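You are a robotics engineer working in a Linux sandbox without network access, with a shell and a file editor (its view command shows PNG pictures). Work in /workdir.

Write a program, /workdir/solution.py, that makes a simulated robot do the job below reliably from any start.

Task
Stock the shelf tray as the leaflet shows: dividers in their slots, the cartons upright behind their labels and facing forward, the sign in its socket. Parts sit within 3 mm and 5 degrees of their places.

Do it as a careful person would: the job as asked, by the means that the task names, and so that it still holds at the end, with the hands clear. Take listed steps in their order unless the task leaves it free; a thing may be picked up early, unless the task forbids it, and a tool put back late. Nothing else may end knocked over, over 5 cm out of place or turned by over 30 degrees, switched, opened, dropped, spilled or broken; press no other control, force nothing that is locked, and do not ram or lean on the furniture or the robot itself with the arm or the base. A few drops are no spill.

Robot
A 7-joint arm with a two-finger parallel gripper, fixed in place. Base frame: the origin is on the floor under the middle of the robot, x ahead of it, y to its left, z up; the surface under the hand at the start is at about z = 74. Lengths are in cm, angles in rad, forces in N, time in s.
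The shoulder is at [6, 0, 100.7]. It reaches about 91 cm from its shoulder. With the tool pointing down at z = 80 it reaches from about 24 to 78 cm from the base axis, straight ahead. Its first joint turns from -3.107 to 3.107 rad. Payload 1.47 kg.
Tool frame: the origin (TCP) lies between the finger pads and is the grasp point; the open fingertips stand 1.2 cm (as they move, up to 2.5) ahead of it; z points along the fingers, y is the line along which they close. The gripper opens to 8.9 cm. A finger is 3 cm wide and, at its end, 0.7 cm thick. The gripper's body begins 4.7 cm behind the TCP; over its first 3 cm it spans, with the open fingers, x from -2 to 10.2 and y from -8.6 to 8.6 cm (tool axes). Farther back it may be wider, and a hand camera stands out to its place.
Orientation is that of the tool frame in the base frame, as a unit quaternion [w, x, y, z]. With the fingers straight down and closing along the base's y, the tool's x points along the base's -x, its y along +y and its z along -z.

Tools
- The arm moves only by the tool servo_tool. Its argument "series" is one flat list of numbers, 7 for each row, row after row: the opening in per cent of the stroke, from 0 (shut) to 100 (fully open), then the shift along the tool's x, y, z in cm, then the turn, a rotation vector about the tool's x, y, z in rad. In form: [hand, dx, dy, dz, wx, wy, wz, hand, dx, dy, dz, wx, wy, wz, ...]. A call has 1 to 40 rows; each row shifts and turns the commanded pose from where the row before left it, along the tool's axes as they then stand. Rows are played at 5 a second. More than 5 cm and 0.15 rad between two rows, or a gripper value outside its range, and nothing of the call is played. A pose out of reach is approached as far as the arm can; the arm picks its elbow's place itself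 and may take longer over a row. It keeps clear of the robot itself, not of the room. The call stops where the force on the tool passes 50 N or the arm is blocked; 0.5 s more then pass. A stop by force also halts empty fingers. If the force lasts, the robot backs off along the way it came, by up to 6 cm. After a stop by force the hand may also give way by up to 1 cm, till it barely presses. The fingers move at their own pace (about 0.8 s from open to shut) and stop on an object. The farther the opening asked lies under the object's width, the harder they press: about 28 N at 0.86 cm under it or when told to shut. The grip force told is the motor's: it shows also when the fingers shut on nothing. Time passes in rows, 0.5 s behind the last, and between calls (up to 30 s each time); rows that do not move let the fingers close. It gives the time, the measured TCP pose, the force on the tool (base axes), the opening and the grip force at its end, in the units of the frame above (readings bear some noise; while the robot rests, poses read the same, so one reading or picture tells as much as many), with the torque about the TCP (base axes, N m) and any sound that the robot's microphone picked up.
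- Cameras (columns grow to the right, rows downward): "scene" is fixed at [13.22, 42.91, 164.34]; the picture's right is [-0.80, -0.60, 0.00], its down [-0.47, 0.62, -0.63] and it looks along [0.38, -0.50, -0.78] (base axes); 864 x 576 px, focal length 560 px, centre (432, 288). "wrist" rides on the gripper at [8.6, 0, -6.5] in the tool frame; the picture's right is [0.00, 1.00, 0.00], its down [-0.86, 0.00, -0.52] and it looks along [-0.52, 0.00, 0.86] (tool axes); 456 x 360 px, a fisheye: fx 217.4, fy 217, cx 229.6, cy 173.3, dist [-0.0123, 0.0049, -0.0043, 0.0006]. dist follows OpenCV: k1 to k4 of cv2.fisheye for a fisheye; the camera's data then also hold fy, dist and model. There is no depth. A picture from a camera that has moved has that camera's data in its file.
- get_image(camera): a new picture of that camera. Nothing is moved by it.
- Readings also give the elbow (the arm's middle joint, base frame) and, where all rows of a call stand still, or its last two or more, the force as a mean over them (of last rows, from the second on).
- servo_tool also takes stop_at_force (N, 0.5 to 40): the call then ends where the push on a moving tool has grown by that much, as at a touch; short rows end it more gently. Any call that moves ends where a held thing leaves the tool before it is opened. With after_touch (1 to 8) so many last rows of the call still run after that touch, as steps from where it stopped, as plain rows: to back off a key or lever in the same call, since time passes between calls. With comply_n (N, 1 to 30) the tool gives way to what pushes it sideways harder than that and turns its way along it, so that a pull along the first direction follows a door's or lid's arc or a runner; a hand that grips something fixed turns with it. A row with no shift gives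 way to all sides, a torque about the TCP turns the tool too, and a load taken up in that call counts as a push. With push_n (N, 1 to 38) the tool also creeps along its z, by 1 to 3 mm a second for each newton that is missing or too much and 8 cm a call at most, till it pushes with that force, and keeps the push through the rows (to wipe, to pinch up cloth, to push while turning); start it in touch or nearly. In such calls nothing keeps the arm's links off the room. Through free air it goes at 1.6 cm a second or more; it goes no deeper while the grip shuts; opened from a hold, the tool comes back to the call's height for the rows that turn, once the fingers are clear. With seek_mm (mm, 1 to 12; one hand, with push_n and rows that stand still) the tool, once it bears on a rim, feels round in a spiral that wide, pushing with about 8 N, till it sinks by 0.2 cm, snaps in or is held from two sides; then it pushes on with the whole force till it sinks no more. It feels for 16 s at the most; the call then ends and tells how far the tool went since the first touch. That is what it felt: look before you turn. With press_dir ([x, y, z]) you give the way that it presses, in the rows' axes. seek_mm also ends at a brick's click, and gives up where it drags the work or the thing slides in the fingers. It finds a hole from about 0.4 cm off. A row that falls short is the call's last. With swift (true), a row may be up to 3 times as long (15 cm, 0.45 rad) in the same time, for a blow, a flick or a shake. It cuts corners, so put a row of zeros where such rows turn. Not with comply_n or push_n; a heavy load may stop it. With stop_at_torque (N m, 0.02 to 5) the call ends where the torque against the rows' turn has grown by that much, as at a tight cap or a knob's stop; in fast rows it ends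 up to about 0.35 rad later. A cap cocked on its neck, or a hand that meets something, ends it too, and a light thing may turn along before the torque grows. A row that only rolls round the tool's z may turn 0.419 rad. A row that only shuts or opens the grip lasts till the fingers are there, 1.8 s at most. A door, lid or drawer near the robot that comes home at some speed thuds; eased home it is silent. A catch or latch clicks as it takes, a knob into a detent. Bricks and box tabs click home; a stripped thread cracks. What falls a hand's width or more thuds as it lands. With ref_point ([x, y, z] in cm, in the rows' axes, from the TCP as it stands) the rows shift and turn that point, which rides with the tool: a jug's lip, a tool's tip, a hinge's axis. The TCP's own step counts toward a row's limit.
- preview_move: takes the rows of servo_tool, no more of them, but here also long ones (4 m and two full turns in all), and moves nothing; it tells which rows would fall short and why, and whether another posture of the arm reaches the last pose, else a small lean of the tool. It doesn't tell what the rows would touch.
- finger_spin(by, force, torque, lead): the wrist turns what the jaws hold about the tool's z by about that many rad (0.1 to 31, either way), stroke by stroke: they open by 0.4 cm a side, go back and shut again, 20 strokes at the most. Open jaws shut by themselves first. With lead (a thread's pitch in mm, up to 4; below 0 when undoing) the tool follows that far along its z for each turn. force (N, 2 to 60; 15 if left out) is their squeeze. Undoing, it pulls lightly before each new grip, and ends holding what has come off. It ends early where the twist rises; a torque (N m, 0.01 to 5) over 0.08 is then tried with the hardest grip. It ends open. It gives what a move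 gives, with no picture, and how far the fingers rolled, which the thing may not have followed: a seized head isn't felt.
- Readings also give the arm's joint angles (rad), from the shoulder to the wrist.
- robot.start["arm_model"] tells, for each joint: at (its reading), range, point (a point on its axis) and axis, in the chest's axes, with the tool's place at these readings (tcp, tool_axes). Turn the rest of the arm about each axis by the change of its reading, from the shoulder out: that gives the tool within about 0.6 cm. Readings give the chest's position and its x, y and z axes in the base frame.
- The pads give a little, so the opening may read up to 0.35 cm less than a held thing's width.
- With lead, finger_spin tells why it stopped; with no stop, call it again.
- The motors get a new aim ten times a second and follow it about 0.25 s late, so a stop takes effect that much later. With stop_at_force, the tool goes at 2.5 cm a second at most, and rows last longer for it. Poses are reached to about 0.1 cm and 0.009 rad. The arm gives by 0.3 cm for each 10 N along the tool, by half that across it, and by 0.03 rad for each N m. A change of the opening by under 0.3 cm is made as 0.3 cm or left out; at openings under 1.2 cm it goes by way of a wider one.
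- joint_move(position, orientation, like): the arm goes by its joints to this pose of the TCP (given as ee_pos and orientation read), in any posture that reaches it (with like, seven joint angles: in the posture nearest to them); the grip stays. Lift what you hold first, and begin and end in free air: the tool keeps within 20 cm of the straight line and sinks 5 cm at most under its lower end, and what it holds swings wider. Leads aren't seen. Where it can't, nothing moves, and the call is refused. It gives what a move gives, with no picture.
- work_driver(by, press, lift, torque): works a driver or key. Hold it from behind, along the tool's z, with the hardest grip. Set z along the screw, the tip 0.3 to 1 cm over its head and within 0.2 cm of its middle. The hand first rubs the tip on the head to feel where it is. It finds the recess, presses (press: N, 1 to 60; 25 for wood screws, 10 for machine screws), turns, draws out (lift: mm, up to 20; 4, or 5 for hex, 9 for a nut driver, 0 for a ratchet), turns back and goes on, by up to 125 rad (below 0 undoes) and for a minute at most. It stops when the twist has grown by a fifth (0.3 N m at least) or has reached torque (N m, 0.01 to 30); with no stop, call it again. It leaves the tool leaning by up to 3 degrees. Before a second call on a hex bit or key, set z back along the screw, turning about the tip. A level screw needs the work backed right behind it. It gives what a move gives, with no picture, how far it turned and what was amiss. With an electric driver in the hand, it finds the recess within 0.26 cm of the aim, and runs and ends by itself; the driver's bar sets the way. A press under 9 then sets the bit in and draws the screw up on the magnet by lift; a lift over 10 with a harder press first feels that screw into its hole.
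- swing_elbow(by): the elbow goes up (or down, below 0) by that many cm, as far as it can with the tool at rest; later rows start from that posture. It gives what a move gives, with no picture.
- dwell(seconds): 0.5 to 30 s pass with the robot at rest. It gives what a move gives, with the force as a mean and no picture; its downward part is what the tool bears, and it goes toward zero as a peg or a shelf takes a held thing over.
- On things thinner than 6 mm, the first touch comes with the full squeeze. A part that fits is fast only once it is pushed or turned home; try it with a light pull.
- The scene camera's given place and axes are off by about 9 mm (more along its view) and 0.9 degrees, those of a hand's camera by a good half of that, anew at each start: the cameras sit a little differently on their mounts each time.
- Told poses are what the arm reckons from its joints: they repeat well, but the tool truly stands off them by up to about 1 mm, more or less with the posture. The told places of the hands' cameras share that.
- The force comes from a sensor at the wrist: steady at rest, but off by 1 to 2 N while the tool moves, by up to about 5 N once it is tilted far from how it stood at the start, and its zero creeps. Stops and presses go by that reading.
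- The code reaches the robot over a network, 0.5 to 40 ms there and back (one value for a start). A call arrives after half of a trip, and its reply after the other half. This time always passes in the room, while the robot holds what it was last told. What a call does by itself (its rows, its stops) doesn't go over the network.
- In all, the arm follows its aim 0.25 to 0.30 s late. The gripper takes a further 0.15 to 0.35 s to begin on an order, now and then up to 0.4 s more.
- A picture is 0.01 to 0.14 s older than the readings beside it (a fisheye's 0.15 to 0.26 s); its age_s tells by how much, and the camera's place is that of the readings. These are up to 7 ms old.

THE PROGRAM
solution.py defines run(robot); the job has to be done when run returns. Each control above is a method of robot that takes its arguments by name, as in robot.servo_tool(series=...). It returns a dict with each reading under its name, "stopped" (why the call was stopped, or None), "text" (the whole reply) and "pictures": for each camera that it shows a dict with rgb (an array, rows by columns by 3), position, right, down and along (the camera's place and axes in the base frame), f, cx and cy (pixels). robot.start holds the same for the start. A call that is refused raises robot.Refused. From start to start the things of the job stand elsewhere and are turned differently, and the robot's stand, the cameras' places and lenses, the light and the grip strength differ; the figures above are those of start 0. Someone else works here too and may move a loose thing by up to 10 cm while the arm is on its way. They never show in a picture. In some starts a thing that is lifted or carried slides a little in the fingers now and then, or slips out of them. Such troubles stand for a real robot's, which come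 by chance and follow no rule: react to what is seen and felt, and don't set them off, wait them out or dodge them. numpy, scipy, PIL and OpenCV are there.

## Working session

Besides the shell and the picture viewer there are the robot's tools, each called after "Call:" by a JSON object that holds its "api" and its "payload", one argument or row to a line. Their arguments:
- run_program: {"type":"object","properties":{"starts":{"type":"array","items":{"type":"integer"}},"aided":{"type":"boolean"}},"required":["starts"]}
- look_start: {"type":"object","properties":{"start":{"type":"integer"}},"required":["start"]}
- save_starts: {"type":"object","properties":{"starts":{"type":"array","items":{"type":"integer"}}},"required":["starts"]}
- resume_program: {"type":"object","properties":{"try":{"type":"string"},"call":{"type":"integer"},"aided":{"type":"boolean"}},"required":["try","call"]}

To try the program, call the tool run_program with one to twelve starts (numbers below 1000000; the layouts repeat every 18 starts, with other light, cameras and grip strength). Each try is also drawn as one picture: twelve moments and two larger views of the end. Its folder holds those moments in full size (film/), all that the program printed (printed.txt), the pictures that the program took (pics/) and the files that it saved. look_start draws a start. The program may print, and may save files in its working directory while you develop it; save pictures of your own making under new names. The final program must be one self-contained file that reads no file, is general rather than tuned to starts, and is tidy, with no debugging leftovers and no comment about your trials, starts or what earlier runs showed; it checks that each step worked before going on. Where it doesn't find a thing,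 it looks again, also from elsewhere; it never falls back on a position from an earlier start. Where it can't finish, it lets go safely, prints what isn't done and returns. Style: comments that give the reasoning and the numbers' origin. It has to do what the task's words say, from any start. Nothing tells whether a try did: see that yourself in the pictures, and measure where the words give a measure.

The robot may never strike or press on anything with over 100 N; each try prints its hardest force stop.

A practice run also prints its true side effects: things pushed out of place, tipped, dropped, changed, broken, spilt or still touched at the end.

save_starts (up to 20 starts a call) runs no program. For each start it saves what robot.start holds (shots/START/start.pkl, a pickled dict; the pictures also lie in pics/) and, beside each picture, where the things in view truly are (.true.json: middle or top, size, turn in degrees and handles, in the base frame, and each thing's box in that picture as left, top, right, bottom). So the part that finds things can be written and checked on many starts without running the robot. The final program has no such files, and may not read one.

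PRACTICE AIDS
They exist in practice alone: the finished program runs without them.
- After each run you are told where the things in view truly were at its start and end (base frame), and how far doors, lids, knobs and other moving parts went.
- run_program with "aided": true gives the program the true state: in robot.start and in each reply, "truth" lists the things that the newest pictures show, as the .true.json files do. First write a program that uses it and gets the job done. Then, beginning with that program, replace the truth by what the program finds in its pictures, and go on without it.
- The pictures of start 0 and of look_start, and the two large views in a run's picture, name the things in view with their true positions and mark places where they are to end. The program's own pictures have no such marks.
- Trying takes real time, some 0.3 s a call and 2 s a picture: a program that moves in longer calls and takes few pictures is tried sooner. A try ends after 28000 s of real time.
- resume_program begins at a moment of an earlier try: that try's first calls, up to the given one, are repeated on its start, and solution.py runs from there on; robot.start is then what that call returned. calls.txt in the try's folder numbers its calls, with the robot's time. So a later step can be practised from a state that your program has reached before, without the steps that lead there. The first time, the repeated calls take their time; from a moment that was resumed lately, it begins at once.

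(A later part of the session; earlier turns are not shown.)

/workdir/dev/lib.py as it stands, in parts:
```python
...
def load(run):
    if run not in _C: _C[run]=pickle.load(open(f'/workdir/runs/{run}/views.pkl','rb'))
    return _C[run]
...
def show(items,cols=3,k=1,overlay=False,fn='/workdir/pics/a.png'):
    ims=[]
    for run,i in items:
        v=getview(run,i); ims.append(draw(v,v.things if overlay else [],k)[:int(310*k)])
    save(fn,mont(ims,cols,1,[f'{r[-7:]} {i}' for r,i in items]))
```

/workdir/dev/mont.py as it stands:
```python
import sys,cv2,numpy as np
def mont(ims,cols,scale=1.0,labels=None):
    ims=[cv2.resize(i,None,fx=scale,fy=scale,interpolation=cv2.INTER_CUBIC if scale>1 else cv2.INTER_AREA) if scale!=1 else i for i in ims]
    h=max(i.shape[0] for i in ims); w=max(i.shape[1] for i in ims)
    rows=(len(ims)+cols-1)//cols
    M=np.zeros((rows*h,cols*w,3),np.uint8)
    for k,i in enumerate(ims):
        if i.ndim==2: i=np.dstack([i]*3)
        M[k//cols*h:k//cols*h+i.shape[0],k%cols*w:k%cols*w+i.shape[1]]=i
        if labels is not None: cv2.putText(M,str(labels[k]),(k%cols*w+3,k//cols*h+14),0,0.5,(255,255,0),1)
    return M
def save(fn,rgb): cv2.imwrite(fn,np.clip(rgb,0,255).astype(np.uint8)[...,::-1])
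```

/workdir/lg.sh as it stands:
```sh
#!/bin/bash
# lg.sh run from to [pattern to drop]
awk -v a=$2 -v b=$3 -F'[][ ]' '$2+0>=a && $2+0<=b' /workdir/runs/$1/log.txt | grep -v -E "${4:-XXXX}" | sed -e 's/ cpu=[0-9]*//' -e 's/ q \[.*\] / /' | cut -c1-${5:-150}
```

```bash
cd /workdir && ./lg.sh 034_start307 131 146 XXXX 220; ./lg.sh 034_start307 250 290 "view|settle" 200 | head -40; python - <<'E'
import sys; sys.path.insert(0,'dev')
from lib import *
d=load('034_start307')['views']
for i,v in enumerate(d):
    for t in v['truth'] or []:
        if 'divider' in t['name'] and t['centre'][1]>24 and v['n']<330: print(i,v['n'],t); 
E
```

```text
[131 t=696]   view 35
[131 t=696]   settle* multi 0.92 (64.38,20.68,74.00 y0.1 l0.0) 
[131 t=696]   placed (None, array([0.1 , 0.07]))
[131 t=696] MOVE divider (47.40,31.98,75.94 y-72.5 l84.7) -> PARK(42.79,30.51,82.20 y-120.0 l90.0) cost 2.57 open 8.2 grasp (0.51,2.16,3.00 y132.0 l90.0)
[132 t=698]    servo 1  [62.2, 22.23, 96.08] f [0.3, 0.0, -0.8] g 8.21 0.1  
[133 t=703]    servo 23  [46.2, 27.61, 83.18] f [-0.1, 0.1, -0.8] g 8.21 0.0  
[135 t=704]   view 36
[135 t=704]   settle divid 0.58 (47.81,32.10,75.94 y-70.4 l84.7) err[  0.28   0.14   1.31 -70.4 ]
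[135 t=704] MOVE divider (47.81,32.10,75.94 y-70.4 l84.7) -> PARK(42.79,30.51,82.20 y-120.0 l90.0) cost 2.57 open 8.2 grasp (0.51,2.16,3.00 y132.0 l90.0)
[136 t=706]    servo 1  [46.22, 27.59, 83.21] f [-0.2, 0.0, -0.5] g 8.21 0.1  
[137 t=707]    servo 1  [46.76, 27.62, 83.21] f [0.0, 0.1, -0.5] g 8.21 0.1  
[139 t=708]   view 37
[139 t=708]   settle divid 0.61 (47.83,32.09,75.94 y-70.1 l84.7) err[  0.3    0.12   1.31 -70.15]
[140 t=709]    servo 3  [46.29, 28.82, 81.63] f [0.0, -0.3, -0.6] g 8.21 0.0  
[141 t=714]    servo 21 F [45.14, 31.13, 78.55] f [0.2, -0.2, -0.4] g 8.21 0.1  
[142 t=715]    servo 1  [45.25, 31.04, 78.56] f [0.2, -0.1, -0.1] g 5.09 0.0  
[142 t=715] LOST divider (47.82,32.09,75.94 y-70.2 l84.8)
[143 t=716]    servo 1  [45.25, 31.14, 78.58] f [0.1, -0.2, -0.3] g 8.21 0.1  
[144 t=718]    servo 5  [46.85, 27.66, 83.26] f [-0.1, 0.1, -0.8] g 8.21 0.1  
[144 t=718] TROUBLE the divider is not between the fingers ['0.98']
[145 t=727]    servo 40  [50.54, -28.53, 103.07] f [0.4, -0.2, -0.8] g 8.21 0.1  
[146 t=728]    servo 6  [50.85, -33.32, 102.98] f [-0.4, -0.2, -0.5] g 8.21 0.0  
[250 t=954]   admit False div 0.40(50.80,22.97,74.60 y-0.4 l0.0) div 0.36(21.34,-61.45,74.00 y38.2 l0.0) div 0.36(78.71,-15.58,74.00 y-13.6 l0.0) div 0.21(94.49,-19.83,74.00 y-16.8 l0.0) div 0.15(44.9
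[250 t=954]   admit True div 0.90(47.49,32.01,74.60 y-72.2 l90.0) div 0.90(47.49,32.01,74.60 y-72.2 l90.0) div 0.90(47.49,32.01,74.60 y-72.2 l90.0) div 0.89(47.49,32.01,74.60 y-72.2 l90.0) div 0.89(47
[250 t=954] SURVEY tray (50.94,10.09,74.00 y0.1 l0.0) mount [-0.1   0.12 -0.64] [-0.08 -0.18 -0.29] missing [] 
[250 t=954] MOVE divider (47.49,32.02,75.02 y-72.3 l88.6) -> PARK(42.79,30.51,82.20 y-120.0 l90.0) cost 5.19 open 8.2 grasp (0.51,2.16,3.00 y132.0 l90.0)
[251 t=973]    servo 1  [39.67, 33.12, 96.0] f [0.1, -0.2, -0.4] g 8.21 0.1  
[252 t=980]    servo 28  [45.87, 26.44, 81.28] f [-0.2, -0.2, -0.8] g 8.21 0.1  
[255 t=982]    servo 3  [45.51, 27.75, 79.91] f [-0.6, -0.2, -0.6] g 8.21 0.0  
[256 t=986]    servo 21 F [44.69, 30.42, 77.11] f [0.0, -0.2, -0.5] g 8.21 0.1  
[257 t=988]    servo 1  [44.72, 30.44, 77.14] f [-0.2, -0.2, -0.2] g 6.0 22.8  
[258 t=997]    servo 40  [45.69, 31.41, 93.81] f [-0.1, -0.2, -1.5] g 6.0 22.3  
[259 t=1002]    servo 23  [46.16, 31.94, 87.81] f [-0.5, 0.0, -0.8] g 6.0 23.1  
[262 t=1004]    servo 1  [46.17, 31.93, 87.85] f [-0.4, 0.0, -1.1] g 6.0 23.1  
[263 t=1006]    servo 8 F [46.13, 31.95, 86.24] f [0.1, -0.2, -1.3] g 6.0 22.5  
[264 t=1007]    servo 1  [46.14, 31.95, 86.25] f [-0.1, 0.1, -1.3] g 6.0 22.5  
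[265 t=1008]    servo 1  [46.13, 31.95, 86.24] f [0.0, -0.1, -1.2] g 6.0 23.0  
[266 t=1008]    servo 1  [46.14, 31.95, 86.24] f [0.0, -0.1, -1.2] g 6.0 22.0  
[267 t=1009]    servo 1  [46.23, 32.06, 86.24] f [-0.2, 0.0, -1.0] g 6.0 23.2  
[268 t=1010]    servo 1  [46.22, 31.94, 86.21] f [-0.1, -0.1, -1.1] g 6.0 22.9  
[269 t=1014]    servo 20 F [46.19, 31.98, 83.34] f [-0.4, -0.8, 0.3] g 6.0 22.7 stopped in row 18: the force on the tool changed by as much as was ask 
[270 t=1015]    servo 3  [46.23, 31.98, 83.32] f [-0.9, -1.1, 5.4] g 6.0 22.5  
[270 t=1015]   PRESS [-0.5 -1.1  6.5] [-5. 23.  2.]
[270 t=1015]   lowered [0.46 0.06 0.01]
[271 t=1017]    servo 1  [46.22, 31.97, 83.33] f [-0.1, -0.2, -0.6] g 8.21 0.1  
[272 t=1018]    servo 6  [50.27, 29.62, 88.22] f [-0.1, 0.0, -0.6] g 8.21 0.1  
[275 t=1025]    servo 25  [45.22, 30.61, 95.97] f [-0.1, 0.1, -0.7] g 8.21 0.0  
[276 t=1026]    servo 1  [45.23, 30.61, 95.97] f [-0.3, 0.0, -0.6] g 8.89 0.0  
[279 t=1031]    servo 15  [47.0, 33.08, 96.02] f [0.1, 0.3, -0.7] g 8.89 0.0  
[282 t=1035]    servo 15  [45.2, 35.72, 96.0] f [0.0, -0.2, -0.5] g 8.89 0.0  
[285 t=1040]    servo 15  [42.25, 34.85, 96.07] f [0.0, 0.0, -0.7] g 8.89 0.1  
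[287 t=1041]   placed (None, array([ 0. , -0.5]))
[287 t=1041] MOVE divider (42.36,30.76,82.20 y-120.5 l90.0) -> PARK(44.29,33.10,74.00 y-180.0 l0.0) cost 4.35 open 3.4 grasp (5.95,-0.00,4.85 y-180.0 l60.0)
[288 t=1044]    servo 1  [42.25, 34.84, 96.06] f [-0.1, 0.0, -0.4] g 3.34 0.0  
[289 t=1050]    servo 28  [46.65, 37.97, 94.29] f [0.1, -0.2, -0.3] g 3.34 0.1  
0 3 {'name': 'shelf divider', 'centre': [44.6, 31.1, 76.2], 'size': [1.2, 16.4, 6.0], 'yaw': -103.0, 'tilt': 84, 'foot_top_z': [74.0, 78.5]}
1 6 {'name': 'shelf divider', 'centre': [44.6, 31.1, 76.2], 'size': [1.2, 16.4, 6.0], 'yaw': -103.0, 'tilt': 84, 'foot_top_z': [74.0, 78.5]}
2 9 {'name': 'shelf divider', 'centre': [44.6, 31.1, 76.2], 'size': [1.2, 16.4, 6.0], 'yaw': -103.0, 'tilt': 84, 'foot_top_z': [74.0, 78.5]}
3 12 {'name': 'shelf divider', 'centre': [44.6, 31.1, 76.2], 'size': [1.2, 16.4, 6.0], 'yaw': -103.0, 'tilt': 84, 'foot_top_z': [74.0, 78.5]}
4 15 {'name': 'shelf divider', 'centre': [44.6, 31.1, 76.2], 'size': [1.2, 16.4, 6.0], 'yaw': -103.0, 'tilt': 84, 'foot_top_z': [74.0, 78.5]}
5 18 {'name': 'shelf divider', 'centre': [44.6, 31.1, 76.2], 'size': [1.2, 16.4, 6.0], 'yaw': -103.0, 'tilt': 84, 'foot_top_z': [74.0, 78.5]}
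6 21 {'name': 'shelf divider', 'centre': [44.6, 31.1, 76.2], 'size': [1.2, 16.4, 6.0], 'yaw': -103.0, 'tilt': 84, 'foot_top_z': [74.0, 78.5]}
7 24 {'name': 'shelf divider', 'centre': [44.6, 31.1, 76.2], 'size': [1.2, 16.4, 6.0], 'yaw': -103.0, 'tilt': 84, 'foot_top_z': [74.0, 78.5]}
8 27 {'name': 'shelf divider', 'centre': [44.6, 31.1, 76.2], 'size': [1.2, 16.4, 6.0], 'yaw': -103.0, 'tilt': 84, 'foot_top_z': [74.0, 78.5]}
9 30 {'name': 'shelf divider', 'centre': [44.6, 31.1, 76.2], 'size': [1.2, 16.4, 6.0], 'yaw': -103.0, 'tilt': 84, 'foot_top_z': [74.0, 78.5]}
10 33 {'name': 'shelf divider', 'centre': [44.6, 31.1, 76.2], 'size': [1.2, 16.4, 6.0], 'yaw': -103.0, 'tilt': 84, 'foot_top_z': [74.0, 78.5]}
11 36 {'name': 'shelf divider', 'centre': [44.6, 31.1, 76.2], 'size': [1.2, 16.4, 6.0], 'yaw': -103.0, 'tilt': 84, 'foot_top_z': [74.0, 78.5]}
12 39 {'name': 'shelf divider', 'centre': [44.6, 31.1, 76.2], 'size': [1.2, 16.4, 6.0], 'yaw': -103.0, 'tilt': 84, 'foot_top_z': [74.0, 78.5]}
13 42 {'name': 'shelf divider', 'centre': [44.6, 31.1, 76.2], 'size': [1.2, 16.4, 6.0], 'yaw': -103.0, 'tilt': 84, 'foot_top_z': [74.0, 78.5]}
14 45 {'name': 'shelf divider', 'centre': [44.6, 31.1, 76.2], 'size': [1.2, 16.4, 6.0], 'yaw': -103.0, 'tilt': 84, 'foot_top_z': [74.0, 78.5]}
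15 50 {'name': 'shelf divider', 'centre': [44.6, 31.1, 76.2], 'size': [1.2, 16.4, 6.0], 'yaw': -103.0, 'tilt': 84, 'foot_top_z': [74.0, 78.5]}
16 53 {'name': 'shelf divider', 'centre': [44.6, 31.1, 76.2], 'size': [1.2, 16.4, 6.0], 'yaw': -103.0, 'tilt': 84, 'foot_top_z': [74.0, 78.5]}
17 56 {'name': 'shelf divider', 'centre': [44.6, 31.1, 76.2], 'size': [1.2, 16.4, 6.0], 'yaw': -103.0, 'tilt': 84, 'foot_top_z': [74.0, 78.5]}
18 59 {'name': 'shelf divider', 'centre': [44.6, 31.1, 76.2], 'size': [1.2, 16.4, 6.0], 'yaw': -103.0, 'tilt': 84, 'foot_top_z': [74.0, 78.5]}
19 62 {'name': 'shelf divider', 'centre': [44.6, 31.1, 76.2], 'size': [1.2, 16.4, 6.0], 'yaw': -103.0, 'tilt': 84, 'foot_top_z': [74.0, 78.5]}
20 66 {'name': 'shelf divider', 'centre': [44.6, 31.1, 76.2], 'size': [1.2, 16.4, 6.0], 'yaw': -103.0, 'tilt': 84, 'foot_top_z': [74.0, 78.5]}
21 69 {'name': 'shelf divider', 'centre': [44.6, 31.1, 76.2], 'size': [1.2, 16.4, 6.0], 'yaw': -103.0, 'tilt': 84, 'foot_top_z': [74.0, 78.5]}
22 72 {'name': 'shelf divider', 'centre': [44.6, 31.1, 76.2], 'size': [1.2, 16.4, 6.0], 'yaw': -103.0, 'tilt': 84, 'foot_top_z': [74.0, 78.5]}
23 75 {'name': 'shelf divider', 'centre': [44.6, 31.1, 76.2], 'size': [1.2, 16.4, 6.0], 'yaw': -103.0, 'tilt': 84, 'foot_top_z': [74.0, 78.5]}
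24 79 {'name': 'shelf divider', 'centre': [44.6, 31.1, 76.2], 'size': [1.2, 16.4, 6.0], 'yaw': -103.0, 'tilt': 84, 'foot_top_z': [74.0, 78.5]}
25 84 {'name': 'shelf divider', 'centre': [44.6, 31.1, 76.2], 'size': [1.2, 16.4, 6.0], 'yaw': -103.0, 'tilt': 84, 'foot_top_z': [74.0, 78.5]}
26 87 {'name': 'shelf divider', 'centre': [44.6, 31.1, 76.2], 'size': [1.2, 16.4, 6.0], 'yaw': -103.0, 'tilt': 84, 'foot_top_z': [74.0, 78.5]}
27 90 {'name': 'shelf divider', 'centre': [44.6, 31.1, 76.2], 'size': [1.2, 16.4, 6.0], 'yaw': -103.0, 'tilt': 84, 'foot_top_z': [74.0, 78.5]}
28 94 {'name': 'shelf divider', 'centre': [44.6, 31.1, 76.2], 'size': [1.2, 16.4, 6.0], 'yaw': -103.0, 'tilt': 84, 'foot_top_z': [74.0, 78.5]}
29 100 {'name': 'shelf divider', 'centre': [44.7, 31.0, 74.9], 'size': [1.2, 16.4, 6.0], 'yaw': -90.0, 'tilt': 89, 'foot_top_z': [74.0, 75.9]}
30 115 {'name': 'shelf divider', 'centre': [44.7, 31.0, 74.9], 'size': [1.2, 16.4, 6.0], 'yaw': -90.0, 'tilt': 89, 'foot_top_z': [74.0, 75.9]}
31 119 {'name': 'shelf divider', 'centre': [44.7, 31.0, 74.9], 'size': [1.2, 16.4, 6.0], 'yaw': -90.0, 'tilt': 89, 'foot_top_z': [74.0, 75.9]}
32 122 {'name': 'shelf divider', 'centre': [44.7, 31.0, 74.9], 'size': [1.2, 16.4, 6.0], 'yaw': -90.0, 'tilt': 89, 'foot_top_z': [74.0, 75.9]}
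33 125 {'name': 'shelf divider', 'centre': [44.7, 31.0, 74.9], 'size': [1.2, 16.4, 6.0], 'yaw': -90.0, 'tilt': 89, 'foot_top_z': [74.0, 75.9]}
34 128 {'name': 'shelf divider', 'centre': [44.7, 31.0, 74.9], 'size': [1.2, 16.4, 6.0], 'yaw': -90.0, 'tilt': 89, 'foot_top_z': [74.0, 75.9]}
35 131 {'name': 'shelf divider', 'centre': [44.7, 31.0, 74.9], 'size': [1.2, 16.4, 6.0], 'yaw': -90.0, 'tilt': 89, 'foot_top_z': [74.0, 75.9]}
36 135 {'name': 'shelf divider', 'centre': [44.7, 31.0, 74.9], 'size': [1.2, 16.4, 6.0], 'yaw': -90.0, 'tilt': 89, 'foot_top_z': [74.0, 75.9]}
37 139 {'name': 'shelf divider', 'centre': [44.7, 31.0, 74.9], 'size': [1.2, 16.4, 6.0], 'yaw': -90.0, 'tilt': 89, 'foot_top_z': [74.0, 75.9]}
38 149 {'name': 'shelf divider', 'centre': [44.7, 31.0, 74.9], 'size': [1.2, 16.4, 6.0], 'yaw': -90.0, 'tilt': 89, 'foot_top_z': [74.0, 75.9]}
39 152 {'name': 'shelf divider', 'centre': [44.7, 31.0, 74.9], 'size': [1.2, 16.4, 6.0], 'yaw': -90.0, 'tilt': 89, 'foot_top_z': [74.0, 75.9]}
40 155 {'name': 'shelf divider', 'centre': [44.7, 31.0, 74.9], 'size': [1.2, 16.4, 6.0], 'yaw': -90.0, 'tilt': 89, 'foot_top_z': [74.0, 75.9]}
41 158 {'name': 'shelf divider', 'centre': [44.7, 31.0, 74.9], 'size': [1.2, 16.4, 6.0], 'yaw': -90.0, 'tilt': 89, 'foot_top_z': [74.0, 75.9]}
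42 161 {'name': 'shelf divider', 'centre': [44.7, 31.0, 74.9], 'size': [1.2, 16.4, 6.0], 'yaw': -90.0, 'tilt': 89, 'foot_top_z': [74.0, 75.9]}
43 165 {'name': 'shelf divider', 'centre': [44.7, 31.0, 74.9], 'size': [1.2, 16.4, 6.0], 'yaw': -90.0, 'tilt': 89, 'foot_top_z': [74.0, 75.9]}
44 168 {'name': 'shelf divider', 'centre': [44.7, 31.0, 74.9], 'size': [1.2, 16.4, 6.0], 'yaw': -90.0, 'tilt': 89, 'foot_top_z': [74.0, 75.9]}
45 171 {'name': 'shelf divider', 'centre': [44.7, 31.0, 74.9], 'size': [1.2, 16.4, 6.0], 'yaw': -90.0, 'tilt': 89, 'foot_top_z': [74.0, 75.9]}
46 174 {'name': 'shelf divider', 'centre': [44.7, 31.0, 74.9], 'size': [1.2, 16.4, 6.0], 'yaw': -90.0, 'tilt': 89, 'foot_top_z': [74.0, 75.9]}
47 177 {'name': 'shelf divider', 'centre': [44.7, 31.0, 74.9], 'size': [1.2, 16.4, 6.0], 'yaw': -90.0, 'tilt': 89, 'foot_top_z': [74.0, 75.9]}
48 180 {'name': 'shelf divider', 'centre': [44.7, 31.0, 74.9], 'size': [1.2, 16.4, 6.0], 'yaw': -90.0, 'tilt': 89, 'foot_top_z': [74.0, 75.9]}
49 183 {'name': 'shelf divider', 'centre': [44.7, 31.0, 74.9], 'size': [1.2, 16.4, 6.0], 'yaw': -90.0, 'tilt': 89, 'foot_top_z': [74.0, 75.9]}
50 186 {'name': 'shelf divider', 'centre': [44.7, 31.0, 74.9], 'size': [1.2, 16.4, 6.0], 'yaw': -90.0, 'tilt': 89, 'foot_top_z': [74.0, 75.9]}
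51 189 {'name': 'shelf divider', 'centre': [44.7, 31.0, 74.9], 'size': [1.2, 16.4, 6.0], 'yaw': -90.0, 'tilt': 89, 'foot_top_z': [74.0, 75.9]}
52 192 {'name': 'shelf divider', 'centre': [44.7, 31.0, 74.9], 'size': [1.2, 16.4, 6.0], 'yaw': -90.0, 'tilt': 89, 'foot_top_z': [74.0, 75.9]}
53 196 {'name': 'shelf divider', 'centre': [44.7, 31.0, 74.9], 'size': [1.2, 16.4, 6.0], 'yaw': -90.0, 'tilt': 89, 'foot_top_z': [74.0, 75.9]}
54 199 {'name': 'shelf divider', 'centre': [44.7, 31.0, 74.9], 'size': [1.2, 16.4, 6.0], 'yaw': -90.0, 'tilt': 89, 'foot_top_z': [74.0, 75.9]}
55 202 {'name': 'shelf divider', 'centre': [44.7, 31.0, 74.9], 'size': [1.2, 16.4, 6.0], 'yaw': -90.0, 'tilt': 89, 'foot_top_z': [74.0, 75.9]}
56 205 {'name': 'shelf divider', 'centre': [44.7, 31.0, 74.9], 'size': [1.2, 16.4, 6.0], 'yaw': -90.0, 'tilt': 89, 'foot_top_z': [74.0, 75.9]}
57 210 {'name': 'shelf divider', 'centre': [44.7, 31.0, 74.9], 'size': [1.2, 16.4, 6.0], 'yaw': -90.0, 'tilt': 89, 'foot_top_z': [74.0, 75.9]}
58 213 {'name': 'shelf divider', 'centre': [44.7, 31.0, 74.9], 'size': [1.2, 16.4, 6.0], 'yaw': -90.0, 'tilt': 89, 'foot_top_z': [74.0, 75.9]}
59 216 {'name': 'shelf divider', 'centre': [44.7, 31.0, 74.9], 'size': [1.2, 16.4, 6.0], 'yaw': -90.0, 'tilt': 89, 'foot_top_z': [74.0, 75.9]}
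60 219 {'name': 'shelf divider', 'centre': [44.7, 31.0, 74.9], 'size': [1.2, 16.4, 6.0], 'yaw': -90.0, 'tilt': 89, 'foot_top_z': [74.0, 75.9]}
61 222 {'name': 'shelf divider', 'centre': [44.7, 31.0, 74.9], 'size': [1.2, 16.4, 6.0], 'yaw': -90.0, 'tilt': 89, 'foot_top_z': [74.0, 75.9]}
62 226 {'name': 'shelf divider', 'centre': [44.7, 31.0, 74.9], 'size': [1.2, 16.4, 6.0], 'yaw': -90.0, 'tilt': 89, 'foot_top_z': [74.0, 75.9]}
63 229 {'name': 'shelf divider', 'centre': [44.7, 31.0, 74.9], 'size': [1.2, 16.4, 6.0], 'yaw': -90.0, 'tilt': 89, 'foot_top_z': [74.0, 75.9]}
64 232 {'name': 'shelf divider', 'centre': [44.7, 31.0, 74.9], 'size': [1.2, 16.4, 6.0], 'yaw': -90.0, 'tilt': 89, 'foot_top_z': [74.0, 75.9]}
65 235 {'name': 'shelf divider', 'centre': [44.7, 31.0, 74.9], 'size': [1.2, 16.4, 6.0], 'yaw': -90.0, 'tilt': 89, 'foot_top_z': [74.0, 75.9]}
66 239 {'name': 'shelf divider', 'centre': [44.7, 31.0, 74.9], 'size': [1.2, 16.4, 6.0], 'yaw': -90.0, 'tilt': 89, 'foot_top_z': [74.0, 75.9]}
67 244 {'name': 'shelf divider', 'centre': [44.7, 31.0, 74.9], 'size': [1.2, 16.4, 6.0], 'yaw': -90.0, 'tilt': 89, 'foot_top_z': [74.0, 75.9]}
68 247 {'name': 'shelf divider', 'centre': [44.7, 31.0, 74.9], 'size': [1.2, 16.4, 6.0], 'yaw': -90.0, 'tilt': 89, 'foot_top_z': [74.0, 75.9]}
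69 250 {'name': 'shelf divider', 'centre': [44.7, 31.0, 74.9], 'size': [1.2, 16.4, 6.0], 'yaw': -90.0, 'tilt': 89, 'foot_top_z': [74.0, 75.9]}
70 254 {'name': 'shelf divider', 'centre': [44.7, 31.0, 74.9], 'size': [1.2, 16.4, 6.0], 'yaw': -90.0, 'tilt': 89, 'foot_top_z': [74.0, 75.9]}
71 261 {'name': 'shelf divider', 'centre': [43.9, 33.2, 86.7], 'size': [1.2, 16.4, 6.0], 'yaw': 149.0, 'tilt': 90, 'foot_top_z': [78.5, 94.9]}
72 274 {'name': 'shelf divider', 'centre': [44.0, 33.3, 82.2], 'size': [1.2, 16.4, 6.0], 'yaw': 149.0, 'tilt': 90, 'foot_top_z': [74.0, 90.4]}
73 278 {'name': 'shelf divider', 'centre': [44.0, 33.3, 82.2], 'size': [1.2, 16.4, 6.0], 'yaw': 149.0, 'tilt': 90, 'foot_top_z': [74.0, 90.4]}
74 281 {'name': 'shelf divider', 'centre': [44.0, 33.3, 82.2], 'size': [1.2, 16.4, 6.0], 'yaw': 149.0, 'tilt': 90, 'foot_top_z': [74.0, 90.4]}
75 284 {'name': 'shelf divider', 'centre': [44.0, 33.3, 82.2], 'size': [1.2, 16.4, 6.0], 'yaw': 149.0, 'tilt': 90, 'foot_top_z': [74.0, 90.4]}
76 287 {'name': 'shelf divider', 'centre': [44.0, 33.3, 82.2], 'size': [1.2, 16.4, 6.0], 'yaw': 149.0, 'tilt': 90, 'foot_top_z': [74.0, 90.4]}
77 291 {'name': 'shelf divider', 'centre': [44.0, 33.3, 82.2], 'size': [1.2, 16.4, 6.0], 'yaw': 149.0, 'tilt': 90, 'foot_top_z': [74.0, 90.4]}
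78 298 {'name': 'shelf divider', 'centre': [44.5, 33.1, 82.1], 'size': [1.2, 16.4, 6.0], 'yaw': 90.0, 'tilt': 0, 'foot_top_z': [79.1, 85.1]}
79 307 {'name': 'shelf divider', 'centre': [44.4, 33.1, 77.0], 'size': [1.2, 16.4, 6.0], 'yaw': 90.0, 'tilt': 0, 'foot_top_z': [74.0, 80.0]}
80 311 {'name': 'shelf divider', 'centre': [44.4, 33.1, 77.0], 'size': [1.2, 16.4, 6.0], 'yaw': 90.0, 'tilt': 0, 'foot_top_z': [74.0, 80.0]}
81 314 {'name': 'shelf divider', 'centre': [44.4, 33.1, 77.0], 'size': [1.2, 16.4, 6.0], 'yaw': 90.0, 'tilt': 0, 'foot_top_z': [74.0, 80.0]}
82 317 {'name': 'shelf divider', 'centre': [44.4, 33.1, 77.0], 'size': [1.2, 16.4, 6.0], 'yaw': 90.0, 'tilt': 0, 'foot_top_z': [74.0, 80.0]}
83 320 {'name': 'shelf divider', 'centre': [44.4, 33.1, 77.0], 'size': [1.2, 16.4, 6.0], 'yaw': 90.0, 'tilt': 0, 'foot_top_z': [74.0, 80.0]}
84 324 {'name': 'shelf divider', 'centre': [44.4, 33.1, 77.0], 'size': [1.2, 16.4, 6.0], 'yaw': 90.0, 'tilt': 0, 'foot_top_z': [74.0, 80.0]}
```

```bash
cd /workdir && cat src/b_models.py
```

```text
# ------------------------------------------------------------------ models
# Sizes were measured by fitting edges in close pictures. In a thing's own frame
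# z is up from its underside, x points to its back and y to the customer's left.

# Paints as RGB ratios to the table's colour, which takes out light and colour cast.
WHITE, CREAM, HONEY = (1.55, 1.62, 1.78), (1.6, 1.66, 1.68), (1.5, 1.35, 0.8)
TEAL, PINK, MAROON = (0.65, 1.35, 1.62), (1.6, 1.1, 1.25), (1.0, 0.5, 0.68)
BROWN, YELLOW, DARK = (0.9, 0.78, 0.68), (1.4, 1.25, 0.45), (0.4, 0.45, 0.52)


def outline(*points):
    return [(points[i - 1], points[i]) for i in range(len(points))]


def box_edges(boxes):
    return [(c[i], c[j]) for c in corners(boxes)
            for i in range(8) for j in range(i) if i ^ j in (1, 2, 4)]


def shades(ratio):
    """Brightness, red-green and yellow-blue; hue counts double, as glare spares it."""
    mix = np.array([[1 / 3, 2, 0], [1 / 3, -2, 1.5], [1 / 3, 0, -1.5]], np.float32)
    return ratio @ mix


def tints(ratio):
    """Hue against that of white card; it is the same in light and in shade."""
    tones, white = shades(ratio), shades(np.array(WHITE))
    return tones[..., 1:] / np.maximum(tones[..., :1], 0.1) - white[1:] / white[0]


class Paint:
    """What an upright thing shows from above; it looks the same again after `turn`.

    `patches` lists rectangles (x0, x1, y0, y1, colour) in the level plane at `height`.
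    """

    def __init__(self, height, patches, turn=2 * np.pi):
        self.height, self.patches, self.turn = height, patches, turn
        spans = np.array([p[:4] for p in patches])
        self.radius = np.hypot(abs(spans[:, :2]).max(), abs(spans[:, 2:]).max()) + 1

    def template(self, x, y):
        """Colour and weight at these points. A rim of table counts half."""
        colour = np.ones(x.shape + (3,), np.float32)
        weight = np.zeros(x.shape, np.float32)
        for grow, share in ((0.8, 0.5), (0.0, 1.0)):
            for x0, x1, y0, y1, paint in self.patches:
                within = (x > x0 - grow) & (x < x1 + grow) & (y > y0 - grow) & (y < y1 + grow)
                weight[within] = share
                if not grow:
                    colour[within] = paint
        return colour, weight


class Kind:
    """The model of one kind of thing.

    pinches: where to take it, as (frame between the pads, closing along its y;
        the thing's width there; a cost for how much worse than the best place it is).
    spines: its long edges, by which it is found when it has fallen over.
    tumbles: the turns that give its other ways to stand or lie. They make up `stands`,
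        its poses over a spot of the table, with the upright one first.
    """

    def __init__(self, name, count, boxes, edges, paint=None, pinches=(), spines=(), tumbles=()):
        self.name, self.count, self.boxes, self.paint = name, count, boxes, paint
        self.pinches, self.spines = pinches, np.array(spines, float)
        self.size = np.ptp(corners(boxes).reshape(-1, 3), axis=0)
        self.middle = pose(z=self.size[2] / 2)
        turned = [T @ inv(self.middle) for T in (pose(), *tumbles)]
        self.stands = [raised(T, -lowest(carry_boxes(T, boxes))) for T in turned]
        points, ways = [], []
        for a, b in np.array(edges, float):
            length = np.linalg.norm(b - a)
            n = int(np.clip(length / 0.4, 4, 24))
            margin = min(0.15, length / 4)  # corners are rounded off by blur
            along = margin + (np.arange(n) + 0.5) / n * (length - 2 * margin)
            points += [a + (b - a) * s / length for s in along]
            ways += [(b - a) / length] * n
        self.points, self.ways = np.array(points), np.array(ways)


class Carton(Kind):
    """A square box with print on its faces.

    `lid` is the coloured part of the lid (x0, x1, y0, y1) in half widths. `front` lists
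    the patches on the front: y0, y1 in half widths, z0, z1 in heights, and the colour.
    """

    def __init__(self, name, width, height, card, colour, lid, front):
        w = width / 2
        boxes = box(-w, w, -w, w, 0, height)
        x0, x1, y0, y1 = w * np.array(lid)
        field = outline((x0, y0, height), (x0, y1, height), (x1, y1, height), (x1, y0, height))
        borders = [(a, b) for a, b in field if abs(np.add(a, b)[:2]).max() < 1.9 * w]
        # Shallower pinches fit between full rows. Those off the axis are for when it lies,
        # the outermost for when it lies against something.
        spots = [(0, 1.7, 0), (0, 1, 1), (0, 0.1, 2.5)]
        spots += [(s * x, depth, cost) for s in (-1, 1) for x, depth, cost in ((0.8, 4, 1), (w - 0.1, height / 2, 3))]
        pinches = [(pose(z=height - depth, yaw=yaw) @ pose(x), width, cost)
                   for yaw in (0, np.pi / 2) for x, depth, cost in spots]
        r = w - 0.04  # the edges are bevelled and show that much inside the faces
        super().__init__(name, 3, boxes, box_edges(box(-r, r, -r, r, 0, height)) + borders,
                         Paint(height, [(-w, w, -w, w, card), (x0, x1, y0, y1, colour)]), pinches,
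                         [((w, w, 0), (w, w, height)), ((w, -w, 0), (w, w, 0))],
                         [pose(pitch=np.pi / 2) @ pose(yaw=k * np.pi / 2) for k in range(4)])
        across, up = np.linspace(-0.8, 0.8, 8) * w, np.linspace(0.33, height - 0.33, 20)
        faces = [(pose(yaw=k * np.pi / 2), [(-w, y, z) for y in across for z in up], (-1, 0, 0)) for k in range(4)]
        square = [(x, y, 0) for x in across for y in across]
        faces += [(pose(), square, (0, 0, -1)), (pose(z=height), square, (0, 0, 1))]
        self.skin = np.concatenate([apply(T, points) for T, points, _ in faces])
        self.outward = np.concatenate([np.tile(T[:3, :3] @ way, (len(points), 1)) for T, points, way in faces])
        patches = [(box(-w, w, -w, w, height - 0.65, height - 0.1), colour),  # a band runs round the top
                   (box(x0, x1, y0, y1, height, height), colour)]
        patches += [(box(-w, -w, a * w, b * w, c * height, d * height), ink) for a, b, c, d, ink in front]
        inks = np.tile(card, (len(self.skin), 1))
        for patch, ink in patches:
            inks[inside(self.skin, patch, 0.01)] = ink
        self.tints = tints(inks)


def divider_kind():
    """A plate of 16.4 x 1.2 x 6 with 2 cm cut off both upper corners."""
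    cut = box(-1.414, 1.414, -0.6, 0.6, -1.414, 1.414)
    boxes = join(box(-8.2, 8.2, -0.6, 0.6, 0, 4), box(-6.2, 6.2, -0.6, 0.6, 0, 6),
                 *(carry_boxes(pose(x, 0, 4, pitch=np.pi / 4), cut) for x in (-6.2, 6.2)))
    shape = [(-8.2, 0), (8.2, 0), (8.2, 4), (6.2, 6), (-6.2, 6), (-8.2, 4)]
    edges = [((x, -0.6, z), (x, 0.6, z)) for x, z in shape]
    for y in (-0.6, 0.6):
        edges += outline(*((x, y, z) for x, z in shape))
    # The shallowest pinch stays over a carton that lies beside it.
    pinches = [(pose(x, 0, 6 - depth), 1.2, cost)
               for depth, cost in ((1.7, 0), (1.0, 0.6), (0.4, 2), (-0.35, 4)) for x in (0, -2.5, 2.5, -5, 5)]
    # Lying flat it can only be taken edge to edge, with the fingertips just off the table,
    # and from there it can only be stood on one end.
    pinches += [(pose(x, y, 3, roll=np.pi / 2), 6.0, abs(x) / 2) for y in (-1.7, 1.7) for x in (0, -2.5, 2.5, -5, 5)]
    spines = [((-s * x, 0.6, z), (s * x, 0.6, z)) for x, z in ((8.2, 0), (6.2, 6)) for s in (-1, 1)]
    tumbles = [pose(pitch=s * np.pi / 2) for s in (-1, 1)] + [pose(roll=s * np.pi / 2) for s in (-1, 1)]
    return Kind("divider", 5, boxes, edges, Paint(6, [(-7.2, 7.2, -0.6, 0.6, WHITE)], np.pi),
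                pinches, spines, tumbles)


def sign_kind():
    """Foot, post and plate; it is printed alike on both sides."""
    boxes = join(box(-1.8, 1.8, -2.4, 2.4, 0, 2), box(-0.4, 0.4, -0.8, 0.8, 2, 12.1),
                 box(-0.2, 0.2, -5, 5, 12.1, 16.5))
    pinches = [(pose(z=14.6, yaw=np.pi / 2), 0.4, 0), (pose(z=6.5, yaw=np.pi / 2), 0.8, 1.5)]
    # When it lies, it is taken by the sides of its post, or else of its foot.
    pinches += [(pose(x, 0, 6.5), 1.6, 1.5 + abs(x)) for x in (-1.2, -0.6, 0, 0.6, 1.2)]
    pinches += [(pose(x, 0, 1), 4.8, 4) for x in (-1.6, 1.6)]
    spines = [((0, -5, z), (0, 5, z)) for z in (12.1, 16.5)]
    for y in (-0.8, 0.8):
        spines += outline((0.4, y, 2), (0.4, y, 12.1))
    tumbles = [pose(pitch=s * 96.3 * DEG) for s in (-1, 1)] + [pose(roll=s * 77.9 * DEG) for s in (-1, 1)]
    return Kind("sign", 1, boxes, box_edges(boxes), Paint(16.5, [(-0.25, 0.25, -5, 5, YELLOW)], np.pi),
                pinches, spines, tumbles)


FLOOR = 0.6                            # top of the tray's floor
SLOTS = (12.8, 6.4, 0.0, -6.4, -12.8)  # y of the five slots, each 1.28 wide
ROWS = (9.6, 3.2, -3.2, -9.6)          # y of the rows between them
SOCKET = 10.85                         # x of the socket's middle; it is 3.68 x 4.86


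def tray_kind():
    boxes, edges, paint = [box(-8.3, 8.3, -14.6, 14.6, 0, FLOOR)], [], []
    cuts = [14.6, *(y + side for y in SLOTS for side in (0.64, -0.64)), -14.6]
    for s in (-1, 1):  # front and back wall, with the dark blocks that form the slots
        boxes.append(box(s * 8.32, s * 8.67, -14.6, 14.6, 0, 3.16))
        for y1, y0 in zip(cuts[::2], cuts[1::2]):
            boxes.append(box(s * 7.5, s * 8.32, y0, y1, FLOOR, 3.0))
            paint.append((s * 7.9 - 0.5, s * 7.9 + 0.5, y0, y1, DARK))
            edges += outline((s * 7.5, y0, FLOOR), (s * 7.5, y1, FLOOR),
                             (s * 7.5, y1, 3.0), (s * 7.5, y0, 3.0))
            edges += [((s * 8.32, y, FLOOR), (s * 8.32, y, 3.0)) for y in (y0, y1)]
            edges.append(((s * 8.32, y0 + 0.2, 3.16), (s * 8.32, y1 - 0.2, 3.16)))
    ramp = pose(-10.95, 0, 1.09, pitch=-42 * DEG)  # carries the labels, 3.09 high
    boxes.append(carry_boxes(ramp, box(-0.3, 3.09, -14.6, 14.6, -0.7, 0)))
    for y, colour in zip(ROWS, (TEAL, PINK, YELLOW, MAROON)):
        label = [(0, y - 2.91, 0), (0, y + 2.91, 0), (3.09, y + 2.91, 0), (3.09, y - 2.91, 0)]
        edges += outline(*apply(ramp, label))
        edges.append(apply(ramp, [(1.45, y - 2.6, 0), (1.45, y + 2.6, 0)]))
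        paint += [(-9.9, -8.7, y - 2.9, y + 2.9, colour), (-10.8, -9.9, y - 2.7, y + 2.7, WHITE)]
    x0, x1, y = SOCKET - 1.84, SOCKET + 1.84, 2.43
    boxes += [box(x0 - 0.3, x0, -y, y, 0, 2.2), box(x1, x1 + 0.3, -y, y, 0, 2.2),
              box(x0 - 0.3, x1 + 0.3, y, y + 0.3, 0, 2.2), box(x0 - 0.3, x1 + 0.3, -y, -y - 0.3, 0, 2.2)]
    for rim, z in ((0, FLOOR), (0.3, 2.38)):
        edges += outline((x0 - rim, -y - rim, z), (x1 + rim, -y - rim, z),
                         (x1 + rim, y + rim, z), (x0 - rim, y + rim, z))[:3 if rim else 4]
    return Kind("tray", 1, join(*boxes), edges, Paint(2.8, paint))


BOARD = pose(z=0.5, pitch=30 * DEG)  # the leaflet's face, 42 x 30, leans back from its foot


def leaflet_kind():
    """Only an obstacle: the board and the sheet that it stands on."""
    boxes = join(carry_boxes(BOARD, box(0, 0.5, -21, 21, 0, 30)), box(0.5, 19.5, -21, 21, 0, 0.5))
    edges = outline(*apply(BOARD, [(0, -21, 0), (0, 21, 0), (0, 21, 30), (0, -21, 30)]))
    return Kind("leaflet", 1, boxes, edges)


TRAY, LEAFLET, DIVIDER, SIGN = tray_kind(), leaflet_kind(), divider_kind(), sign_kind()
CARTONS = (  # in the order of the labels and of the leaflet's steps
    Carton("multivitamin carton", 4.5, 11.0, WHITE, TEAL, (-0.23, 1, -1, 1),
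           [(-1, 1, 0.64, 1, TEAL), (-1, 1, 0, 0.1, TEAL)]),
    Carton("ascorbic acid carton", 4.4, 11.4, WHITE, PINK, (-0.23, 1, -1, 1),
           [(-1, 1, 0.64, 1, PINK), (-1, 1, 0, 0.1, PINK)]),
    Carton("cough syrup carton", 4.7, 10.7, CREAM, BROWN, (-0.28, 0.28, -1, 1),
           [(-1, 1, 0.89, 1, BROWN), (-1, 1, 0.41, 0.82, HONEY)]),
    Carton("allergy syrup carton", 4.6, 10.7, WHITE, MAROON, (-1, 1, 0.39, 1),
           [(0.39, 1, 0, 1, MAROON)]))
PARTS = (DIVIDER, *CARTONS, SIGN)


def places(kind):
    """Where the leaflet wants the parts of a kind, in the tray's frame."""
    if kind is DIVIDER:
        return [pose(0, y, FLOOR) for y in SLOTS]
    if kind is SIGN:
        return [pose(SOCKET, 0, FLOOR)]
    # A row is 15 long and holds three; the widest cartons keep 0.22 off its ends. The ends
    # come first: they can be taken by any faces, the middle one only by its sides.
    end = min(5.0, 7.5 - kind.size[0] / 2 - 0.22)
    return [pose(x, ROWS[CARTONS.index(kind)], FLOOR) for x in (end, -end, 0)]


def alike(kind, T):
    """The poses that look the same as T."""
    return [T] if kind in CARTONS else [T, T @ pose(yaw=np.pi)]


CAMERA, SIGHT = (8.6, 0, -6.5), (-0.52, 0, 0.86)  # the hand camera's place and view in the tool frame


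def fingertip(opening):
    """How far the tips stand ahead of the TCP: they swing on 5.5 cm links."""
    return np.sqrt(5.5 ** 2 - (opening / 2 - 0.9) ** 2) - 3.0


def hand_boxes(opening, camera=True):
    """Fingers, linkage, body, wrist and camera in the tool frame."""
    tip, half = fingertip(opening), opening / 2
    steps = ((0, 0.7, 0.7), (0.7, 3.9, 1.2), (3.9, 5.0, 1.8), (5.0, 5.8, 2.5),
             (5.8, 6.8, 3.3), (6.8, 12, 4.3))  # (from, to) behind the tip, thickness
    boxes = [box(-1.5, 1.5, s * half, s * (half + thick), tip - far, tip - near)
             for near, far, thick in steps for s in (-1, 1)]
    boxes += [box(-2, 2, -5, 5, -7.7, -4.7), box(-4.3, 4.3, -5, 5, -11, -7.7),
              box(-5, 5, -5, 5, -25, -11)]
    if camera:
        boxes += [box(6.3, 10.2, -2, 2, -9.5, -4.7), box(2, 9, -1, 1, -14, -8)]
    return join(*boxes)


class Thing:
    def __init__(self, kind, T):
        self.kind, self.T = kind, T
        self.faced = kind not in CARTONS  # whether its front has been told from its other sides
        self.home = None                  # its place in the tray, once it has been put there

    @property
    def boxes(self):
        return carry_boxes(self.T, self.kind.boxes)

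    @property
    def xy(self):
        return (self.T @ self.kind.middle)[:2, 3]

    @property
    def upright(self):
        return self.T[2, 2] > np.cos(1 * DEG)


def boxes_of(things, *but):
    return join(*(t.boxes for t in things if t and t not in but))
```

```bash
cd /workdir && python - <<'E'
import sys; sys.path.insert(0,'dev')
from lib import *
show([('034_start307',i) for i in (24,26,28,29,36,53)],cols=3,k=1.3,overlay=False)
E
```

```text
(no output)
```

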